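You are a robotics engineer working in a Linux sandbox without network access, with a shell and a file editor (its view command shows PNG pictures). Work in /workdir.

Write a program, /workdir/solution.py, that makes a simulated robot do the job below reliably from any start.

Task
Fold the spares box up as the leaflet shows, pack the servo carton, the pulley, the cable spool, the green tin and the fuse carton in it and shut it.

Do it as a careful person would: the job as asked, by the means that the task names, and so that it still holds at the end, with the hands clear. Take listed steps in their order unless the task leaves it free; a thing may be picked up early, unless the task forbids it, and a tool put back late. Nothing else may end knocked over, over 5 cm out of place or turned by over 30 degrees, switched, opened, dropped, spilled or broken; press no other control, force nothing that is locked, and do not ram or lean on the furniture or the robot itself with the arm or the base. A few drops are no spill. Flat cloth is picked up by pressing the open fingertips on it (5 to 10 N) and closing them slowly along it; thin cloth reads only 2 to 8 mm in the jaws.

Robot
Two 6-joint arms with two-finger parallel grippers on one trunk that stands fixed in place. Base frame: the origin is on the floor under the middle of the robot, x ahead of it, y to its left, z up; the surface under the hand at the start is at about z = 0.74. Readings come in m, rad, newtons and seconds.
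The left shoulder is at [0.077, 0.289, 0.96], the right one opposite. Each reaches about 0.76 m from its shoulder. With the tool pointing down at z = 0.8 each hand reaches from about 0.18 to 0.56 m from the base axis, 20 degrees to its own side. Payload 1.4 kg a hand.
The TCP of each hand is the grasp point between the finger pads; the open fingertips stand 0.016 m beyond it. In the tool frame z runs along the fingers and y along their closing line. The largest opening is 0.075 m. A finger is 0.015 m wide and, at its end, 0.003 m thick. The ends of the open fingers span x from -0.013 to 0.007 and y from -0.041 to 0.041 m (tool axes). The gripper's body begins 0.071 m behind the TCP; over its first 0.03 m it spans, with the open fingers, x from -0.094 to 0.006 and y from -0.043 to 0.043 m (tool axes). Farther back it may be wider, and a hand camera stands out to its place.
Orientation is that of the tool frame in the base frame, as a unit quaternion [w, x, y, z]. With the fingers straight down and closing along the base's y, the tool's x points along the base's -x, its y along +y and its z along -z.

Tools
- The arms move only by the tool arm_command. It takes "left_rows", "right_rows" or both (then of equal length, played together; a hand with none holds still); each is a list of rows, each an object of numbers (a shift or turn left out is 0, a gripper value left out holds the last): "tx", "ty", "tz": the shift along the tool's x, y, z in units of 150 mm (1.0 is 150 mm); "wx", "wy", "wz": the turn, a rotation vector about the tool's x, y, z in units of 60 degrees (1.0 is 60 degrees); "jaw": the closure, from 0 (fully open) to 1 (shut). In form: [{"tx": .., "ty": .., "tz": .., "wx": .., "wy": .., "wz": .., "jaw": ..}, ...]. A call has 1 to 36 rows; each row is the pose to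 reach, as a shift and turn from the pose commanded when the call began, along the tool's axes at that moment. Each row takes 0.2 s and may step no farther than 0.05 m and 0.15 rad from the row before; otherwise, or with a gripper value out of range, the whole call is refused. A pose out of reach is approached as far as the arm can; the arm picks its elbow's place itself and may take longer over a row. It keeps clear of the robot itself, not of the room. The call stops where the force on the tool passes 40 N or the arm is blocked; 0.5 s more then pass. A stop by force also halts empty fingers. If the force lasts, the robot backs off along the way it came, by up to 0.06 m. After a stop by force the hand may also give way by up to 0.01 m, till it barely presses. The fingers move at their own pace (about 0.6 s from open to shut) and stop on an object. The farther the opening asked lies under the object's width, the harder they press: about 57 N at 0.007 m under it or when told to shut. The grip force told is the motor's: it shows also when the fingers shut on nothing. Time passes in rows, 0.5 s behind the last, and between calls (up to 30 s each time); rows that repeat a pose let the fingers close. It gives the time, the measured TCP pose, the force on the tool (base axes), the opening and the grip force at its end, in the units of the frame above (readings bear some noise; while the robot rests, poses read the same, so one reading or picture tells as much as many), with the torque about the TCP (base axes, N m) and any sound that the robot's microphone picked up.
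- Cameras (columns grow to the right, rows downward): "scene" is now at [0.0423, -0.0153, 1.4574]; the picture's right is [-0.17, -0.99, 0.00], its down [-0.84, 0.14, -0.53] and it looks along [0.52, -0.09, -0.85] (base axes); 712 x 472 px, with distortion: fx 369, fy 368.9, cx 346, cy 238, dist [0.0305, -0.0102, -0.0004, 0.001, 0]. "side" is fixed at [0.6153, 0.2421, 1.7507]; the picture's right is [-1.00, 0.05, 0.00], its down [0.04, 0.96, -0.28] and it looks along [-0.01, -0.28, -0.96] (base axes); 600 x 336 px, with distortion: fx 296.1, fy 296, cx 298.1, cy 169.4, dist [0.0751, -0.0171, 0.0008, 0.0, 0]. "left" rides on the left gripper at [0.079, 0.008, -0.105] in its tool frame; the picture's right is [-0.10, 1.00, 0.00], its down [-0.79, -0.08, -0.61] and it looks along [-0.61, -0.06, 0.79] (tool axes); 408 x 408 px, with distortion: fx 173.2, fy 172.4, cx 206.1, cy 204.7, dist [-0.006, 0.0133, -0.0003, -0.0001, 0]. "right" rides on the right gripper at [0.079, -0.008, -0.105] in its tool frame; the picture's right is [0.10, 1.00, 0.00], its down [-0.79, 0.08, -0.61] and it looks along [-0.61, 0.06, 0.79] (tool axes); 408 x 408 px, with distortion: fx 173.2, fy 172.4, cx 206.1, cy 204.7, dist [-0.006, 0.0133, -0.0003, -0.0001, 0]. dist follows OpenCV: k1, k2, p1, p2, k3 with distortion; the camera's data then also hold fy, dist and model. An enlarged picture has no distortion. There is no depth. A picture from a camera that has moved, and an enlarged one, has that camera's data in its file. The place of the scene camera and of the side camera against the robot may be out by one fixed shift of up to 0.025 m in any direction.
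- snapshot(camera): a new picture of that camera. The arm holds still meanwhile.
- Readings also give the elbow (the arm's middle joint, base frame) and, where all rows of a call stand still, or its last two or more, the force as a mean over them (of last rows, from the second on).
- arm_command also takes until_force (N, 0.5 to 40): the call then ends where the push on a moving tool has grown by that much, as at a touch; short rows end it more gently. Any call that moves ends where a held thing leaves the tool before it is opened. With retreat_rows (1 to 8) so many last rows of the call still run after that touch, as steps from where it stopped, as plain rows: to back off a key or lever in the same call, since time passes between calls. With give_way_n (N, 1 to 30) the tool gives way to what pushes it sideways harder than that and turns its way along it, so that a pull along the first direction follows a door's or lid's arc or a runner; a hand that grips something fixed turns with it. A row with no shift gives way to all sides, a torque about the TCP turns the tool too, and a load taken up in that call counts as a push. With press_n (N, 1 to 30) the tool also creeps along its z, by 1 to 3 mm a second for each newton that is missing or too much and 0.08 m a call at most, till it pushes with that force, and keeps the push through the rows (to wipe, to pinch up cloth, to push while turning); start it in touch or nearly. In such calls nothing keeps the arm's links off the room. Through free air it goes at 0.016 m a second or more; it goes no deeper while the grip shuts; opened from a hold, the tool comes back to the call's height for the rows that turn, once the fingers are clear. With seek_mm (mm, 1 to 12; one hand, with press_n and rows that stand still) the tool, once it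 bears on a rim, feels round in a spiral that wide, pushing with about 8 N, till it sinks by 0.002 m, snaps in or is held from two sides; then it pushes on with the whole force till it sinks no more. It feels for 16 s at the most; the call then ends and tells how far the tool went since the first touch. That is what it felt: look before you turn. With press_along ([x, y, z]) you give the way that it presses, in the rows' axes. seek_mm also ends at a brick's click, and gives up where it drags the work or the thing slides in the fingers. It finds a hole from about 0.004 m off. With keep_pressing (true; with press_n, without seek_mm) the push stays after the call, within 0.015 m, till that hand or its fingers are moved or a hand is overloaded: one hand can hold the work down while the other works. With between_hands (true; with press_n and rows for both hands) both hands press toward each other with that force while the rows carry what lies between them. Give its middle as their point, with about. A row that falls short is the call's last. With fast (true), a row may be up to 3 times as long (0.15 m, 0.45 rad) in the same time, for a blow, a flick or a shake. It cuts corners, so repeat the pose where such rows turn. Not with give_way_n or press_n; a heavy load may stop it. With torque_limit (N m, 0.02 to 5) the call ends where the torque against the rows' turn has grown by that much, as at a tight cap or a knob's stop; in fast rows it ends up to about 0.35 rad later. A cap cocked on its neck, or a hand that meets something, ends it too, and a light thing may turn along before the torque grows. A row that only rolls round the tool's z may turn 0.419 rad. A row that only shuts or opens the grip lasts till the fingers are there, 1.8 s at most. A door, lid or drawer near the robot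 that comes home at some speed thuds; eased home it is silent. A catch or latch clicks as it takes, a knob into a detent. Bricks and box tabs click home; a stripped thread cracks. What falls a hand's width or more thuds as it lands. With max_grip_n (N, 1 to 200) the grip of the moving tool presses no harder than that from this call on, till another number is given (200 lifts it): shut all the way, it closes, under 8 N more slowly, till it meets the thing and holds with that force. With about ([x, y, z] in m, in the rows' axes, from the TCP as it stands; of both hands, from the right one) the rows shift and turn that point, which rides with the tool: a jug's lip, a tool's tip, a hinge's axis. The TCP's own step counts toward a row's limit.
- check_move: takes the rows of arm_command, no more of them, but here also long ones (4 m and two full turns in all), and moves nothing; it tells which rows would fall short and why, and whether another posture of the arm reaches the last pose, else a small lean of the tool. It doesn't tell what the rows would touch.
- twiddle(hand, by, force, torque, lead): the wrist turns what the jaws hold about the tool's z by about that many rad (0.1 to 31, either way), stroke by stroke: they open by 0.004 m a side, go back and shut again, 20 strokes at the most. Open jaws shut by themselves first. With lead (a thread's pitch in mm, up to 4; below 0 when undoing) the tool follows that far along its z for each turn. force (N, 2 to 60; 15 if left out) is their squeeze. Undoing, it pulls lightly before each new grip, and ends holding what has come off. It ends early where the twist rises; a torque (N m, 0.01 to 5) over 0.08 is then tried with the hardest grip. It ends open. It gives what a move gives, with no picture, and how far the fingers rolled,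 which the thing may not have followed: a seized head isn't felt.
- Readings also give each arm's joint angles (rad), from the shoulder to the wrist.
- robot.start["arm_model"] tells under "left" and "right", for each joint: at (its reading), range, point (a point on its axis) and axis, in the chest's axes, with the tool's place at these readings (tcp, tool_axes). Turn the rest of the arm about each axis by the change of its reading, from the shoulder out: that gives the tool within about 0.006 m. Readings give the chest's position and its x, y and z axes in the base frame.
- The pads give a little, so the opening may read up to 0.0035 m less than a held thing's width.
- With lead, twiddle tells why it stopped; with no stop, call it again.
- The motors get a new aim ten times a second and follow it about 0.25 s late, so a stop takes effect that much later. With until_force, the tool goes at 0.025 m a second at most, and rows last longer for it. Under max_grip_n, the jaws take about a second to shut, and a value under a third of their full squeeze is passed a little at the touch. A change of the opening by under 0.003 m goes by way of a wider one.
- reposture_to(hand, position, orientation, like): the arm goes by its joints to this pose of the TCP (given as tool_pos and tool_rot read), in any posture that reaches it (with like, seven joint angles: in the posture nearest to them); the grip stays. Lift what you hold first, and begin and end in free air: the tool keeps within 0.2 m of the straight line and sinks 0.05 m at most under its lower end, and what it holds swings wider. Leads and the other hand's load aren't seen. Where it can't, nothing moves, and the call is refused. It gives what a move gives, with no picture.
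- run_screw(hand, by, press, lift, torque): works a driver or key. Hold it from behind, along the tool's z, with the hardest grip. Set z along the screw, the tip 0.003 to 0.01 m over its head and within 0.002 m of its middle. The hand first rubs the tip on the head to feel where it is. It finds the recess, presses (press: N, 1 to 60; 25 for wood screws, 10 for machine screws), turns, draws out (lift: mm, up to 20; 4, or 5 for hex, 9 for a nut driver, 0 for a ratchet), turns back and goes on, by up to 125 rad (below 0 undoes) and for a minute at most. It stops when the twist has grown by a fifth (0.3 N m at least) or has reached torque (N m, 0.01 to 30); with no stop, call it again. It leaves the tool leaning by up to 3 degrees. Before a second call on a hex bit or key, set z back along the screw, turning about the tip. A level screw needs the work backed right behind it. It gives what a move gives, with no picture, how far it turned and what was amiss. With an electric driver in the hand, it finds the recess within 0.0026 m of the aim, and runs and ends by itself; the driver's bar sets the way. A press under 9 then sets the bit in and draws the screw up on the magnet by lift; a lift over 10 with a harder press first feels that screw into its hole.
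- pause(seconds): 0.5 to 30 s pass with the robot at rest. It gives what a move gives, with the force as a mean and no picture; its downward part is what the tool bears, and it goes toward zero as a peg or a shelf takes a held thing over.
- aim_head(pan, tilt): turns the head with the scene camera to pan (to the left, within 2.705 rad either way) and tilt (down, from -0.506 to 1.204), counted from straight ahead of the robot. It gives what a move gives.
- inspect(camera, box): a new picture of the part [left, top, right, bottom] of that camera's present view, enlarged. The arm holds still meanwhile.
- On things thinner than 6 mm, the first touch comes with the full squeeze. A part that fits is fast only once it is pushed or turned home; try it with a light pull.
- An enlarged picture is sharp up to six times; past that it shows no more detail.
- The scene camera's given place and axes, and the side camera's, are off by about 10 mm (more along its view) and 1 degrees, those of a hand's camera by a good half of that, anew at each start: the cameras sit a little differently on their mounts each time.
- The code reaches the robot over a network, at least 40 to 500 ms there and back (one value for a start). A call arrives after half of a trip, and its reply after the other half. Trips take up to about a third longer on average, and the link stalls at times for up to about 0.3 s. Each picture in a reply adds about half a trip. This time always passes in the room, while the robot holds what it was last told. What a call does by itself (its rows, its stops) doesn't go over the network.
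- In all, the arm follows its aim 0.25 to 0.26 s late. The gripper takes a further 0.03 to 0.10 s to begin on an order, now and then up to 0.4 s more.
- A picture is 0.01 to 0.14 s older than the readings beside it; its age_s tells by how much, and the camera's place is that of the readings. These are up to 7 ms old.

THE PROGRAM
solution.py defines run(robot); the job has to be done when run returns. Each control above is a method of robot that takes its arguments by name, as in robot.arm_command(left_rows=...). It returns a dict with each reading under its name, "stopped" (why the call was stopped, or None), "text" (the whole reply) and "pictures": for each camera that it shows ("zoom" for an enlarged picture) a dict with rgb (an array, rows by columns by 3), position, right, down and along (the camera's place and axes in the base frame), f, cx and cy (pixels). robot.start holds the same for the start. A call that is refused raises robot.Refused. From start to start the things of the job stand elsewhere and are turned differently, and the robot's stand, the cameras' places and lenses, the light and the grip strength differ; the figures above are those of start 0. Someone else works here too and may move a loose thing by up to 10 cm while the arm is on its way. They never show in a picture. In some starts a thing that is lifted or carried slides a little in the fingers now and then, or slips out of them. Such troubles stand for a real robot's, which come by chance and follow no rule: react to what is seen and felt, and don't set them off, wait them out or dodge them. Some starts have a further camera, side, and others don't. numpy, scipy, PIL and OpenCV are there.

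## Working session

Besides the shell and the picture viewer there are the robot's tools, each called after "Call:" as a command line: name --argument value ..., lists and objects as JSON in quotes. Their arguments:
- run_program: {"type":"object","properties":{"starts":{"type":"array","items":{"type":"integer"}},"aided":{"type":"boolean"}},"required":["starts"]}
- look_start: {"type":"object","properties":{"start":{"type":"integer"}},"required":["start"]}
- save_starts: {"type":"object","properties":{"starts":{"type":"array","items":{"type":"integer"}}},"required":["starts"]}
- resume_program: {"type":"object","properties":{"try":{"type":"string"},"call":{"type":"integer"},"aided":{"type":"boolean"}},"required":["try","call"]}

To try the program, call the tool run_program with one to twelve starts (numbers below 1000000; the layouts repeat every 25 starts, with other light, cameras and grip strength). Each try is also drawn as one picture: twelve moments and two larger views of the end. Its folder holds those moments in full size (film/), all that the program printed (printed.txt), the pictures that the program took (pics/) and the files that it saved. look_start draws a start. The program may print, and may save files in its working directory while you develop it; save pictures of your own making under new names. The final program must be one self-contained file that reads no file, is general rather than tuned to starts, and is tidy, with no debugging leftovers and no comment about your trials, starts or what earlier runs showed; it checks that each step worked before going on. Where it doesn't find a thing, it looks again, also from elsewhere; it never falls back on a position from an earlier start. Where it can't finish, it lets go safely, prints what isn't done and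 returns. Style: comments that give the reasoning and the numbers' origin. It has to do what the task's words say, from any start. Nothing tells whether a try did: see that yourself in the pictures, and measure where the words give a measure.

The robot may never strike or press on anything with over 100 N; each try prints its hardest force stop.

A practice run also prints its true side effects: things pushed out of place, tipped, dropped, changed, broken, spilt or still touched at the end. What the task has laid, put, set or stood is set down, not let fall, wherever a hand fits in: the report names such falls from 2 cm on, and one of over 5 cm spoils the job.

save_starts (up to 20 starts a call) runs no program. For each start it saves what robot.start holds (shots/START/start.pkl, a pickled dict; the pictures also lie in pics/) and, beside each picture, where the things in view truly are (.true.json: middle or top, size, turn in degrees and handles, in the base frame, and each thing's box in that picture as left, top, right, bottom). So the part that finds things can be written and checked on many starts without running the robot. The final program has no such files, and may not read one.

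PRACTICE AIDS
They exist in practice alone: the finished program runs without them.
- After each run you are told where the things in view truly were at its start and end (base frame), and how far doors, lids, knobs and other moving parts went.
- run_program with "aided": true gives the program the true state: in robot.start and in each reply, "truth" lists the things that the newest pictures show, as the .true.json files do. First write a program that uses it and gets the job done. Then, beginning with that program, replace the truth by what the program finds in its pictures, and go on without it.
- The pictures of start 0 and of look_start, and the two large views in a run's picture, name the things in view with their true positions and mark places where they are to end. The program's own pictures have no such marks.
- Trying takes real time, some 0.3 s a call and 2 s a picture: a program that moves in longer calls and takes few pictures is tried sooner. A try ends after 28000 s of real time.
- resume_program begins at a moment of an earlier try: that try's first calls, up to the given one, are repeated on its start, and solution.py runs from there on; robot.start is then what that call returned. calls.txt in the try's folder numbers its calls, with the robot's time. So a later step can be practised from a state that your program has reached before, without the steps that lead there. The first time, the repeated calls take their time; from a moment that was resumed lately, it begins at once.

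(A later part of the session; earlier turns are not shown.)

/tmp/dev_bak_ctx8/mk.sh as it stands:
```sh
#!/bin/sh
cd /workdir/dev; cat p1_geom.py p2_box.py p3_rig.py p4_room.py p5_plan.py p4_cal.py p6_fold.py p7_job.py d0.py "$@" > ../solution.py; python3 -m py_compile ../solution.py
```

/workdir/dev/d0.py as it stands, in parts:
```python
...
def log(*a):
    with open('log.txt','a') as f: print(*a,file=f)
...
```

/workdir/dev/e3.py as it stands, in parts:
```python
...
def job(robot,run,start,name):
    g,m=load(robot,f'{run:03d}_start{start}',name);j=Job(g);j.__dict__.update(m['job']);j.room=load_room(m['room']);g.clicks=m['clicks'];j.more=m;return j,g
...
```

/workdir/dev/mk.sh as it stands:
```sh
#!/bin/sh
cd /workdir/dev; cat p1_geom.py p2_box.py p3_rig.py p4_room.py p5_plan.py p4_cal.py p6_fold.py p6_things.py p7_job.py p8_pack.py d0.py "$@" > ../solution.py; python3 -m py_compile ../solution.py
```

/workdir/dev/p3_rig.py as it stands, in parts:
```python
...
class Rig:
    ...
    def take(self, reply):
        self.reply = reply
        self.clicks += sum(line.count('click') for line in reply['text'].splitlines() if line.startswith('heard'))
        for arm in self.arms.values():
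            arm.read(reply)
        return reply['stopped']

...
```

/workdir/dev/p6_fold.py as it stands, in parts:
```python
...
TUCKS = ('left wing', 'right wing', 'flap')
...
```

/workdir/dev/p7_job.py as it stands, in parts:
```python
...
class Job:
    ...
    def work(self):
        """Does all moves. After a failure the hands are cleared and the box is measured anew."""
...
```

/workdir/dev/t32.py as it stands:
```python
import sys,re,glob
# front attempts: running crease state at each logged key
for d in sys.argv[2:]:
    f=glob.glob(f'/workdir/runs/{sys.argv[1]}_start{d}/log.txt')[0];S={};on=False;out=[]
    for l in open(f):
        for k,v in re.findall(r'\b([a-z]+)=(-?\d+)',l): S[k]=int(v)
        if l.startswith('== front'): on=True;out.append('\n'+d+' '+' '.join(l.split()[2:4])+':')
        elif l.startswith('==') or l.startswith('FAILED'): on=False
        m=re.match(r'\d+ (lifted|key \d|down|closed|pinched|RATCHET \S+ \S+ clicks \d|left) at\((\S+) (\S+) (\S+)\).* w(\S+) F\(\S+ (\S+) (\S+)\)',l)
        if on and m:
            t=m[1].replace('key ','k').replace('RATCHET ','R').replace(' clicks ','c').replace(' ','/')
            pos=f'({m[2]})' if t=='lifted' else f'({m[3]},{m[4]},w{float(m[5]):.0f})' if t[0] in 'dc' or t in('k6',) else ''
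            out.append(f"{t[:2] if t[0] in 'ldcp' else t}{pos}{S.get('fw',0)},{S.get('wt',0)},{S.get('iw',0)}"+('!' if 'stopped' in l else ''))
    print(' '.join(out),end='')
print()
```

View /workdir/runs/062_start12/film.png

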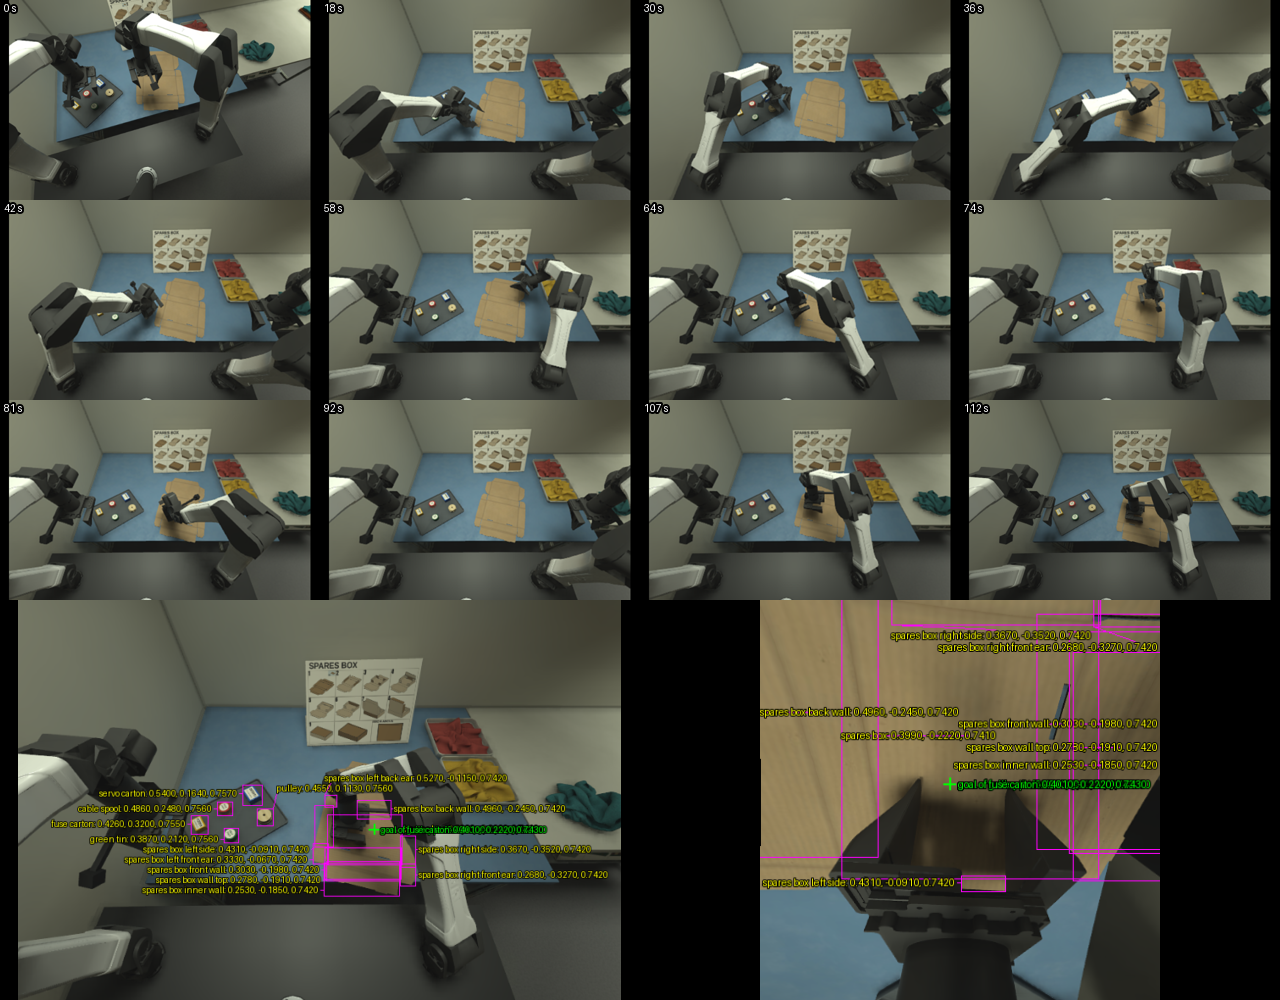

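```bash
cd /workdir/dev; cat > e8.py <<'E'
@guarded
def run(robot):
    j,g=job(robot,59,12,'cal');g.take(robot.start)
    j.pending=lambda: [x for x in [[n for n in TUCKS if n not in j.done]] if x]
    j.work()
    log('DONE')
E
./mk.sh e3.py e8.py
```

```text
(no output)
```

Call:
resume_program --try "062_start12" --call 46 --aided true

```text
start 12: the program ran to its end; ended at 256 s after 52 calls; force stops 1, the hardest at 40 N; side effects: none; picture: runs/063_start12/film.png
truly, at the start (base frame, m): spares box middle [0.428, -0.21, 0.741], turned -105.0 degrees; servo carton middle [0.54, 0.164, 0.757], turned -146.0 degrees; spares box inside top [0.429, -0.211, 0.743], turned -105.0 degrees; pulley middle [0.455, 0.113, 0.756], turned -146.0 degrees; cable spool middle [0.486, 0.248, 0.756], turned -146.0 degrees; green tin middle [0.387, 0.212, 0.756], turned -146.0 degrees; fuse carton middle [0.426, 0.32, 0.755], turned -146.0 degrees; spares tray middle [0.447, 0.216, 0.746], turned -146.0 degrees; spares box wall top middle [0.307, -0.178, 0.741], turned to -0.0 degrees (shut 90.0, open 0.0); spares box inner wall middle [0.282, -0.172, 0.741], turned to 0.0 degrees (shut 90.0, open 0.0); spares box left front ear middle [0.364, -0.055, 0.741], turned to -0.0 degrees (shut 90.0, open 0.0); spares box front wall middle [0.332, -0.185, 0.741], turned to -0.0 degrees (shut 90.0, open 0.0); spares box left side middle [0.462, -0.081, 0.741], turned to 0.0 degrees (shut 90.0, open 0.0); spares box right front ear middle [0.295, -0.314, 0.741], turned to -0.0 degrees (shut 90.0, open 0.0); spares box left back ear middle [0.558, -0.106, 0.741], turned to 0.0 degrees (shut 90.0, open 0.0); spares box back wall middle [0.524, -0.236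, 0.741], turned to -0.0 degrees (shut 90.0, open 0.0)
truly, at the end (base frame, m): spares box middle [0.332, -0.246, 0.742], turned -98.0 degrees; servo carton middle [0.54, 0.164, 0.757], turned -146.0 degrees; spares box inside top [0.334, -0.246, 0.743], turned -98.0 degrees; pulley middle [0.455, 0.113, 0.756], turned -146.0 degrees; cable spool middle [0.486, 0.248, 0.756], turned -146.0 degrees; green tin middle [0.387, 0.212, 0.756], turned -146.0 degrees; fuse carton middle [0.426, 0.32, 0.755], turned -146.0 degrees; spares box right lid wing middle [0.511, -0.379, 0.759], turned to 91.6 degrees (shut 90.0, open 0.0); spares box lid middle [0.523, -0.273, 0.741], turned to 0.0 degrees (shut 90.0, open 0.0); spares box right back ear middle [0.41, -0.392, 0.742], turned to 0.3 degrees (shut 90.0, open 0.0); spares box lid flap middle [0.612, -0.286, 0.742], turned to 0.5 degrees (shut 90.0, open 0.0); spares box back wall middle [0.43, -0.26, 0.742], turned to -0.1 degrees (shut 90.0, open 0.0); spares box right side middle [0.313, -0.378, 0.742], turned to 0.3 degrees (shut 90.0, open 0.0); spares box left lid wing middle [0.544, -0.151, 0.742], turned to 0.2 degrees (shut 90.0, open 0.0); spares box left back ear middle [0.449, -0.127, 0.742], turned to 0.2 degrees (shut 90.0, open 0.0); yellow duster middle [0.608, -0.65, 0.756]
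truly, parts that move: spares box wall top turns from 90 (shut) to 0 (open) degrees: -0 at the start, -0 to -0 on the way, -0 at the end; spares box inner wall turns from 90 (shut) to 0 (open) degrees: 0 at the start, 0 to 0 on the way, -0 at the end; spares box left front ear turns from 90 (shut) to 0 (open) degrees: -0 at the start, -0 to 0.5 on the way, 0.5 at the end; spares box front wall turns from 90 (shut) to 0 (open) degrees: -0 at the start, -0 to 0.3 on the way, 0 at the end; spares box left side turns from 90 (shut) to 0 (open) degrees: 0 at the start, 0 to 0.3 on the way, 0.2 at the end; spares box right front ear turns from 90 (shut) to 0 (open) degrees: -0 at the start, -0 to 0.2 on the way, 0.2 at the end; spares box left back ear turns from 90 (shut) to 0 (open) degrees: 0 at the start, 0 to 0.3 on the way, 0.2 at the end; spares box back wall turns from 90 (shut) to 0 (open) degrees: -0 at the start, -0.3 to 0.3 on the way, -0.1 at the end
```

```bash
cd /workdir/runs; ls | tail -1; sed -n 44,49p 062_start12/calls.txt; cat $(ls | tail -1)/log.txt | cut -c1-200 | grep -v -E '^   (fit|box)'
```

```text
063_start12
44 91.7 s arm_command
45 95.0 s snapshot
46 107.2 s arm_command
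47 107.3 s snapshot
48 110.0 s arm_command
49 111.6 s arm_command
place (285 -280 -106) (17 19 -inf) evals 12 cost 152
   !! 46 right hand out of reach, approached as far as the arm can: row 14 (row 14: the arm would meet the robot's body; short by 0.007 m and 0.017 rad)
FAILED the box is not where it was box (403 -142 742 -102 0)
place (301 -290 -103) (14 18 -inf) evals 22 cost 172
59 holds at(1 1 2) lag(-1 -1 1) w74.8 F(-0 -1 14)  
60 slid 4/4 at(160 -54 4) lag(-1 -12 -1) w74.9 F(-3 4 13) box (334 -251 741 -100 0) 
== right wing right 13 cost 4.0 None t 159
  rest 1 
68 stroke 65 at(101 203 9) lag(5 2 6) w59.1 F(2 -1 17) rlw=3 
  rest 5 
74 stroke 65 at(103 202 9) lag(3 3 5) w61.7 F(5 1 20) rlw=37 
  rest 13 rlw=14
80 stroke 55 at(95 204 14) lag(3 1 6) w51.1 F(4 3 20) rlw=71 box (334 -253 742 -100 0) 
  rest 31 rlw=33 box (333 -251 742 -99 0)
86 stroke 34 at(93 202 12) lag(-8 3 2) w43.8 F(1 3 18) rlw=92 
88 held at(88 201 9) lag(-5 4 6) w29.3 F(2 1 18) rlw=114 
  rest 65 rlw=67
94 over 165 at(76 202 5) lag(-8 3 3) w26.9 F(-0 2 19) rlw=153 
  rest 89 rlw=92 box (332 -246 742 -98 0)
CRASH Traceback (most recent call last):
  File "solution.py", line 2775, in run
    try: f(robot)
  File "solution.py", line 2787, in run
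    j.work()
  File "solution.py", line 2162, in work
    keep(self.move.replace(' ', '_'), self)
  File "solution.py", line 2760, in keep
    save(name,j.rig,job=d,room=room,clicks=j.rig.clicks,**m)
  File "solution.py", line 2726, in save
    pickle.dump(({h:(dict(a.__dict__,model=None,key=(a.key.T,a.key.jaw,a.key.load)),a.model.mount,a.model.x) for h,a in g.arms.items()},CALLS[0],more),open(f'{name}.pkl','wb'));log('saved',name,'after
AttributeError: Can't get local object 'run.<locals>.<lambda>'
```

```bash
cd /workdir/dev; printf 'def run(robot):\n    pass\n' > ../solution.py
```

```text
(no output)
```

Call:
resume_program --try "063_start12" --call 48

```text
start 12: the program ran to its end; ended at 118 s after 0 calls; force stops 1, the hardest at 40 N; side effects: none; picture: runs/064_start12/film.png
truly, at the start (base frame, m): spares box middle [0.428, -0.21, 0.741], turned -105.0 degrees; servo carton middle [0.54, 0.164, 0.757], turned -146.0 degrees; spares box inside top [0.429, -0.211, 0.743], turned -105.0 degrees; pulley middle [0.455, 0.113, 0.756], turned -146.0 degrees; cable spool middle [0.486, 0.248, 0.756], turned -146.0 degrees; green tin middle [0.387, 0.212, 0.756], turned -146.0 degrees; fuse carton middle [0.426, 0.32, 0.755], turned -146.0 degrees; spares tray middle [0.447, 0.216, 0.746], turned -146.0 degrees; spares box wall top middle [0.307, -0.178, 0.741], turned to -0.0 degrees (shut 90.0, open 0.0); spares box inner wall middle [0.282, -0.172, 0.741], turned to 0.0 degrees (shut 90.0, open 0.0); spares box left front ear middle [0.364, -0.055, 0.741], turned to -0.0 degrees (shut 90.0, open 0.0); spares box front wall middle [0.332, -0.185, 0.741], turned to -0.0 degrees (shut 90.0, open 0.0); spares box left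 side middle [0.462, -0.081, 0.741], turned to 0.0 degrees (shut 90.0, open 0.0); spares box right front ear middle [0.295, -0.314, 0.741], turned to -0.0 degrees (shut 90.0, open 0.0); spares box left back ear middle [0.558, -0.106, 0.741], turned to 0.0 degrees (shut 90.0, open 0.0); spares box back wall middle [0.524, -0.236, 0.741], turned to -0.0 degrees (shut 90.0, open 0.0)
truly, at the end (base frame, m): spares box middle [0.406, -0.144, 0.742], turned -102.0 degrees; servo carton middle [0.54, 0.164, 0.757], turned -146.0 degrees; spares box inside top [0.407, -0.145, 0.743], turned -102.0 degrees; pulley middle [0.455, 0.113, 0.756], turned -146.0 degrees; cable spool middle [0.486, 0.248, 0.756], turned -146.0 degrees; green tin middle [0.387, 0.212, 0.756], turned -146.0 degrees; fuse carton middle [0.426, 0.32, 0.755], turned -146.0 degrees; spares box left front ear middle [0.334, 0.008, 0.742], turned to 0.1 degrees (shut 90.0, open 0.0); spares box front wall middle [0.309, -0.124, 0.742], turned to 0.3 degrees (shut 90.0, open 0.0); spares box wall top middle [0.283, -0.118, 0.742], turned to -0.0 degrees (shut 90.0, open 0.0); spares box inner wall middle [0.259, -0.113, 0.742], turned to -0.0 degrees (shut 90.0, open 0.0); spares box left side middle [0.434, -0.013, 0.742], turned to 0.0 degrees (shut 90.0, open 0.0); spares box left back ear middle [0.53, -0.034, 0.742], turned to 0.1 degrees (shut 90.0, open 0.0); spares box right front ear middle [0.278, -0.254, 0.742], turned to 0.1 degrees (shut 90.0, open 0.0); spares box back wall middle [0.503, -0.165, 0.742], turned to -0.0 degrees (shut 90.0, open 0.0); spares box right side middle [0.378, -0.276, 0.742], turned to -0.0 degrees (shut 90.0, open 0.0)
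truly, parts that move: spares box wall top turns from 90 (shut) to 0 (open) degrees: -0 at the start, -0 to -0 on the way, -0 at the end; spares box inner wall turns from 90 (shut) to 0 (open) degrees: 0 at the start, 0 to 0 on the way, -0 at the end; spares box left front ear turns from 90 (shut) to 0 (open) degrees: -0 at the start, -0 to 0.1 on the way, 0.1 at the end; spares box front wall turns from 90 (shut) to 0 (open) degrees: -0 at the start, -0 to 0.3 on the way, 0.3 at the end; spares box left side turns from 90 (shut) to 0 (open) degrees: 0 at the start, 0 to 0 on the way, 0 at the end; spares box right front ear turns from 90 (shut) to 0 (open) degrees: -0 at the start, -0 to 0.1 on the way, 0.1 at the end; spares box left back ear turns from 90 (shut) to 0 (open) degrees: 0 at the start, 0 to 0.1 on the way, 0.1 at the end; spares box back wall turns from 90 (shut) to 0 (open) degrees: -0 at the start, -0 to -0 on the way, -0 at the end
```

Call:
resume_program --try "063_start12" --call 49

```text
start 12: the program ran to its end; ended at 121 s after 0 calls; force stops 1, the hardest at 40 N; side effects: none; picture: runs/065_start12/film.png
truly, at the start (base frame, m): spares box middle [0.428, -0.21, 0.741], turned -105.0 degrees; servo carton middle [0.54, 0.164, 0.757], turned -146.0 degrees; spares box inside top [0.429, -0.211, 0.743], turned -105.0 degrees; pulley middle [0.455, 0.113, 0.756], turned -146.0 degrees; cable spool middle [0.486, 0.248, 0.756], turned -146.0 degrees; green tin middle [0.387, 0.212, 0.756], turned -146.0 degrees; fuse carton middle [0.426, 0.32, 0.755], turned -146.0 degrees; spares tray middle [0.447, 0.216, 0.746], turned -146.0 degrees; spares box wall top middle [0.307, -0.178, 0.741], turned to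 -0.0 degrees (shut 90.0, open 0.0); spares box inner wall middle [0.282, -0.172, 0.741], turned to 0.0 degrees (shut 90.0, open 0.0); spares box left front ear middle [0.364, -0.055, 0.741], turned to -0.0 degrees (shut 90.0, open 0.0); spares box front wall middle [0.332, -0.185, 0.741], turned to -0.0 degrees (shut 90.0, open 0.0); spares box left side middle [0.462, -0.081, 0.741], turned to 0.0 degrees (shut 90.0, open 0.0); spares box right front ear middle [0.295, -0.314, 0.741], turned to -0.0 degrees (shut 90.0, open 0.0); spares box left back ear middle [0.558, -0.106, 0.741], turned to 0.0 degrees (shut 90.0, open 0.0); spares box back wall middle [0.524, -0.236, 0.741], turned to -0.0 degrees (shut 90.0, open 0.0)
truly, at the end (base frame, m): spares box middle [0.406, -0.144, 0.742], turned -102.0 degrees; servo carton middle [0.54, 0.164, 0.757], turned -146.0 degrees; spares box inside top [0.407, -0.145, 0.743], turned -102.0 degrees; pulley middle [0.455, 0.113, 0.756], turned -146.0 degrees; cable spool middle [0.486, 0.248, 0.756], turned -146.0 degrees; green tin middle [0.387, 0.212, 0.756], turned -146.0 degrees; fuse carton middle [0.426, 0.32, 0.755], turned -146.0 degrees; spares box back wall middle [0.503, -0.165, 0.742], turned to -0.0 degrees (shut 90.0, open 0.0); spares box right side middle [0.378, -0.276, 0.742], turned to -0.0 degrees (shut 90.0, open 0.0); spares box right back ear middle [0.474, -0.296, 0.742], turned to 0.0 degrees (shut 90.0, open 0.0); spares box front wall middle [0.309, -0.124, 0.742], turned to 0.3 degrees (shut 90.0, open 0.0); spares box right front ear middle [0.278, -0.254, 0.742], turned to 0.1 degrees (shut 90.0, open 0.0); spares box lid middle [0.595, -0.185, 0.742], turned to 0.0 degrees (shut 90.0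, open 0.0); spares box wall top middle [0.283, -0.118, 0.742], turned to -0.0 degrees (shut 90.0, open 0.0); spares box right lid wing middle [0.572, -0.307, 0.742], turned to -0.0 degrees (shut 90.0, open 0.0); spares box left side middle [0.434, -0.013, 0.742], turned to 0.0 degrees (shut 90.0, open 0.0)
truly, parts that move: spares box wall top turns from 90 (shut) to 0 (open) degrees: -0 at the start, -0 to -0 on the way, -0 at the end; spares box inner wall turns from 90 (shut) to 0 (open) degrees: 0 at the start, 0 to 0 on the way, -0 at the end; spares box left front ear turns from 90 (shut) to 0 (open) degrees: -0 at the start, -0 to 0.1 on the way, 0.1 at the end; spares box front wall turns from 90 (shut) to 0 (open) degrees: -0 at the start, -0 to 0.3 on the way, 0.3 at the end; spares box left side turns from 90 (shut) to 0 (open) degrees: 0 at the start, 0 to 0 on the way, 0 at the end; spares box right front ear turns from 90 (shut) to 0 (open) degrees: -0 at the start, -0 to 0.1 on the way, 0.1 at the end; spares box left back ear turns from 90 (shut) to 0 (open) degrees: 0 at the start, 0 to 0.1 on the way, 0.1 at the end; spares box back wall turns from 90 (shut) to 0 (open) degrees: -0 at the start, -0 to -0 on the way, -0 at the end
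```

```bash
cd /workdir/dev; python3 t32.py 059 16 17 9 15 12 0 6 11 21 3 | awk '!s[$1]++' | sed 's/li(.*k7/k7/' | cut -c1-330
```

```text
16 right 16: k789,87,14 do(-59,39,w35)89,87,18 cl(-72,40,w14)89,71,87! do(-71,5,w34)89,66,80! cl(-76,10,w10)89,71,108! pi89,71,108 R8/0c089,71,108 R14/0c089,76,104 R24/0c089,76,104 R12/-8c089,74,107 R14/15c089,71,96 R8/0c089,70,107 R14/0c089,68,112 le51,46,65 
17 left 19: k785,94,16 do(-62,32,w34)85,88,30 cl(-70,32,w14)89,97,62 do(-62,3,w33)89,88,59 cl(-70,5,w12)89,70,106 pi89,70,108 R8/0c089,74,96 R14/0c089,74,99 R24/0c089,70,109 R12/-8c091,70,103 R14/15c091,72,98 R8/0c091,72,98 R14/0c091,72,100 le52,50,62 
9 right 18: k788,98,27 do(-63,16,w32)88,98,46 cl(-68,16,w20)88,93,67 pi88,93,67 le50,54,42 
15 right 19: k791,85,17 do(-59,38,w34)91,85,20 cl(-70,35,w14)89,96,62 do(-63,8,w33)89,86,60 cl(-71,7,w11)89,70,107 pi89,70,107 R8/0c089,70,107 R14/0c089,70,111 R24/0c089,70,111 R12/-8c091,70,105 R14/15c091,73,99 R8/0c091,73,99 R14/0c091,73,102 le52,48,63 
12 left 16: k793,65,12 do(-61,51,w32)93,68,12 cl(-62,63,w9)84,64,7 do(-63,12,w32)91,98,49 cl(-71,14,w12)91,70,105 pi91,74,105 R8/0c291,80,100 le91,80,100
0 right 20: k786,91,13 do(-61,39,w35)86,87,21 cl(-70,39,w12)89,97,60 do(-61,15,w32)89,89,56 cl(-70,17,w12)89,70,104 pi89,70,108 R8/0c089,70,108 R14/0c089,70,103 R24/0c289,80,100 le89,80,100
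6 left 17: k793,88,17 do(-61,36,w33)93,86,28 cl(-71,37,w13)89,97,60 do(-65,7,w32)89,92,60 cl(-74,9,w13)89,70,108! pi89,70,108 R8/0c089,70,102 R14/0c089,70,107 R24/0c089,73,108 R12/-8c089,70,109 R14/15c089,70,103 R8/0c089,70,103 R14/0c089,70,107 le52,50,62 
11 left 19: li(-62)41,26,1 k126,24,1 k226,24,1 k322,24,1 k40,24,1 do(-87,5,w32)0,24,1 cl(-74,14,w10)12,24,1 pi12,24,1 le12,24,1 
21 right 14: k792,82,13 do(-61,43,w32)92,86,13 cl(-73,50,w10)85,86,8 do(-61,19,w32)91,99,42 cl(-67,16,w21)89,94,66 pi89,94,66 le52,53,55 
3 right 17: k784,93,16 do(-64,17,w31)88,98,47 cl(-68,15,w20)88,93,68 pi88,93,68 le51,54,45 
```

```bash
cd /workdir/runs; grep -n -A22 -m1 "== front" 059_start11/log.txt | cut -c1-170;  grep -A16 -m1 "== front" 059_start6/log.txt | cut -c1-170 | grep -v -E '^   (fit|box)'
```

```text
183:== front left 19 cost 1.9 (2.2, 0) t 756
184-   fit right 410 0.86 dz-0.1 ls80(1) rs74(0)
185-   box [ 324.1 -138.2] -160.4
186-253 holds at(38 39 5) lag(2 -4 0) w0.1 F(0 -1 16) ls=80 
187-   fit left 478 0.97 dz-0.7 ls80(1) t20(3) i6(4)
188-   box [ 324.9 -140.3] -160.8
189-259 lift at(-64 -53 76) lag(-1 -4 -6) w30.2 F(1 -4 2) iw=7 wt=46 fw=74 rfe=84 
190-   fit left 362 0.87 dz0.3 ls80(1) lbe91(4) t83(8) i101(7) f33(1)
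191-   box [ 327.9 -139.4] -161.0
192-262 lifted at(-62 -162 92) lag(0 1 4) w9.7 F(-0 0 0) iw=1 wt=26 fw=41 rfe=80 
193-265 key 1 at(-65 -91 42) lag(-0 2 3) w61.5 F(-2 2 0) wt=24 fw=26 
194-266 key 2 at(-64 -82 29) lag(-1 9 10) w55.7 F(0 -2 2)  
195-267 key 3 at(-63 -77 21) lag(-2 14 16) w46.3 F(-1 -2 2) fw=22 
196-268 key 4 at(-64 -84 9) lag(-1 15 22) w46.0 F(-1 3 6) fw=-0 
197-269 down at(-63 -87 5) lag(-2 24 13) w31.6 F(-0 -3 6)  
198-270 closed at(-64 -74 14) lag(-1 1 1) w10.0 F(0 -1 -0) fw=12 ls=77 
199-271 pinched at(-64 -74 14) lag(-1 1 1) w2.8 F(0 -1 0) lfe=89 
200-276 left at(-64 -74 76) lag(-1 1 9) w29.8 F(-1 0 -0) lfe=84 
201-   fit left 522 0.99 dz0.3 ls77(1) lbe88(1) t24(6) i-0(6) f12(1)
202-   box [ 325.1 -140. ] -160.7
203-FAILED the inner wall did not stay down 
204-   fit right 671 0.97 dz-0.0 ls76(1) rs74(1) rbe86(1) lfe84(1) f18(3)
205-   box [ 322.8 -138.2] -160.4
== front left 17 cost 1.9 (2.2, 0) t 838
271 holds at(39 38 6) lag(1 -3 -1) w0.0 F(1 1 19) ls=81 
276 lift at(-64 -55 74) lag(-1 -2 -4) w30.6 F(1 -3 2) lfe=85 iw=7 wt=52 ls=79 fw=72 
279 lifted at(-62 -161 91) lag(-0 1 5) w9.2 F(-1 1 0) iw=1 wt=30 fw=40 
281 key 1 at(-65 -132 77) lag(-0 1 -1) w39.3 F(-0 -2 0) wt=36 fw=50 
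282 key 2 at(-65 -104 78) lag(-0 1 -1) w51.3 F(0 -2 1) iw=4 wt=43 fw=70 
283 key 3 at(-65 -80 68) lag(0 5 -1) w51.3 F(-0 -1 4) lfe=95 wt=48 fw=87 rfe=98 
284 key 4 at(-65 -71 56) lag(0 5 -3) w56.2 F(-1 -2 5) lfe=106 wt=58 iw=11 fw=93 rs=79 ls=81 rfe=110 
285 key 5 at(-66 -71 52) lag(1 6 -9) w57.7 F(-1 -2 9) wt=61 iw=14 
286 key 6 at(-66 -71 48) lag(1 -2 -10) w56.1 F(1 -1 10) wt=65 iw=17 rs=83 ls=84 
287 key 7 at(-66 -68 35) lag(1 -1 -4) w46.3 F(1 -1 12) lfe=102 wt=88 rs=92 ls=92 rfe=102 
```

```bash
cd /workdir/runs; grep -h -o -E "^[0-9]+ [A-Za-z]+ .*\) .*[a-z]{4,} [a-z]{2,} .*" 059_start*/log.txt | sed -E 's/^[0-9]+ ([A-Za-z]+).*F\([^)]*\)( [a-z]+=-?[0-9]+)*( box \([^)]*\))? */\1: /' | sort | uniq -c | sort -rn | head -20; grep -h FAILED 059_start*/log.txt | cut -d' ' -f1-9 | sed -E 's/ [a-z]+=.*//; s/ box \(.*//' | sort | uniq -c | sort -rn
```

```text
     11 stopped: stopped in row 13 (right hand): the force on the tool passed its limit
      7 closed: stopped in row 5 (left hand): the held thing left the tool; the comman
      4 holds: stopped in row 9 (right hand): the force on the tool passed its limit 
      3 stopped: stopped in row 12 (right hand): the force on the tool passed its limit
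      3 closed: stopped in row 5 (right hand): the held thing left the tool; the comma
      1 up: stopped in row 6 (left hand): the held thing left the tool; the comman
      1 stroke: stopped in row 8 (right hand): the arm was blocked; the commanded pose
      1 stroke: stopped in row 6 (right hand): the force on the tool passed its limit 
      1 stopped: stopped in row 3 (right hand): the force on the tool passed its limit 
      1 lifted: stopped in row 5 (left hand): the held thing left the tool; the comman
      1 down: stopped in row 5 (right hand): the held thing left the tool; the comma
      1 closed: stopped in row 8 (right hand): the held thing left the tool; the comma
     23 FAILED the inner wall did not stay down 
      9 FAILED the box does not look as it should
      5 FAILED the front wall would not roll
      4 FAILED the right hand could not take hold of
      3 FAILED the lid sprang open 
      3 FAILED the box cannot be found 
      2 FAILED the right back ear jammed 
      2 FAILED the left front ear jammed 
      1 FAILED the servo carton could not be set down
      1 FAILED the right front ear sprang back 
      1 FAILED the right front ear jammed 
      1 FAILED the left back ear jammed 
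      1 FAILED the flap would not fold
      1 FAILED the box is not where it was
      1 FAILED packing given up
```

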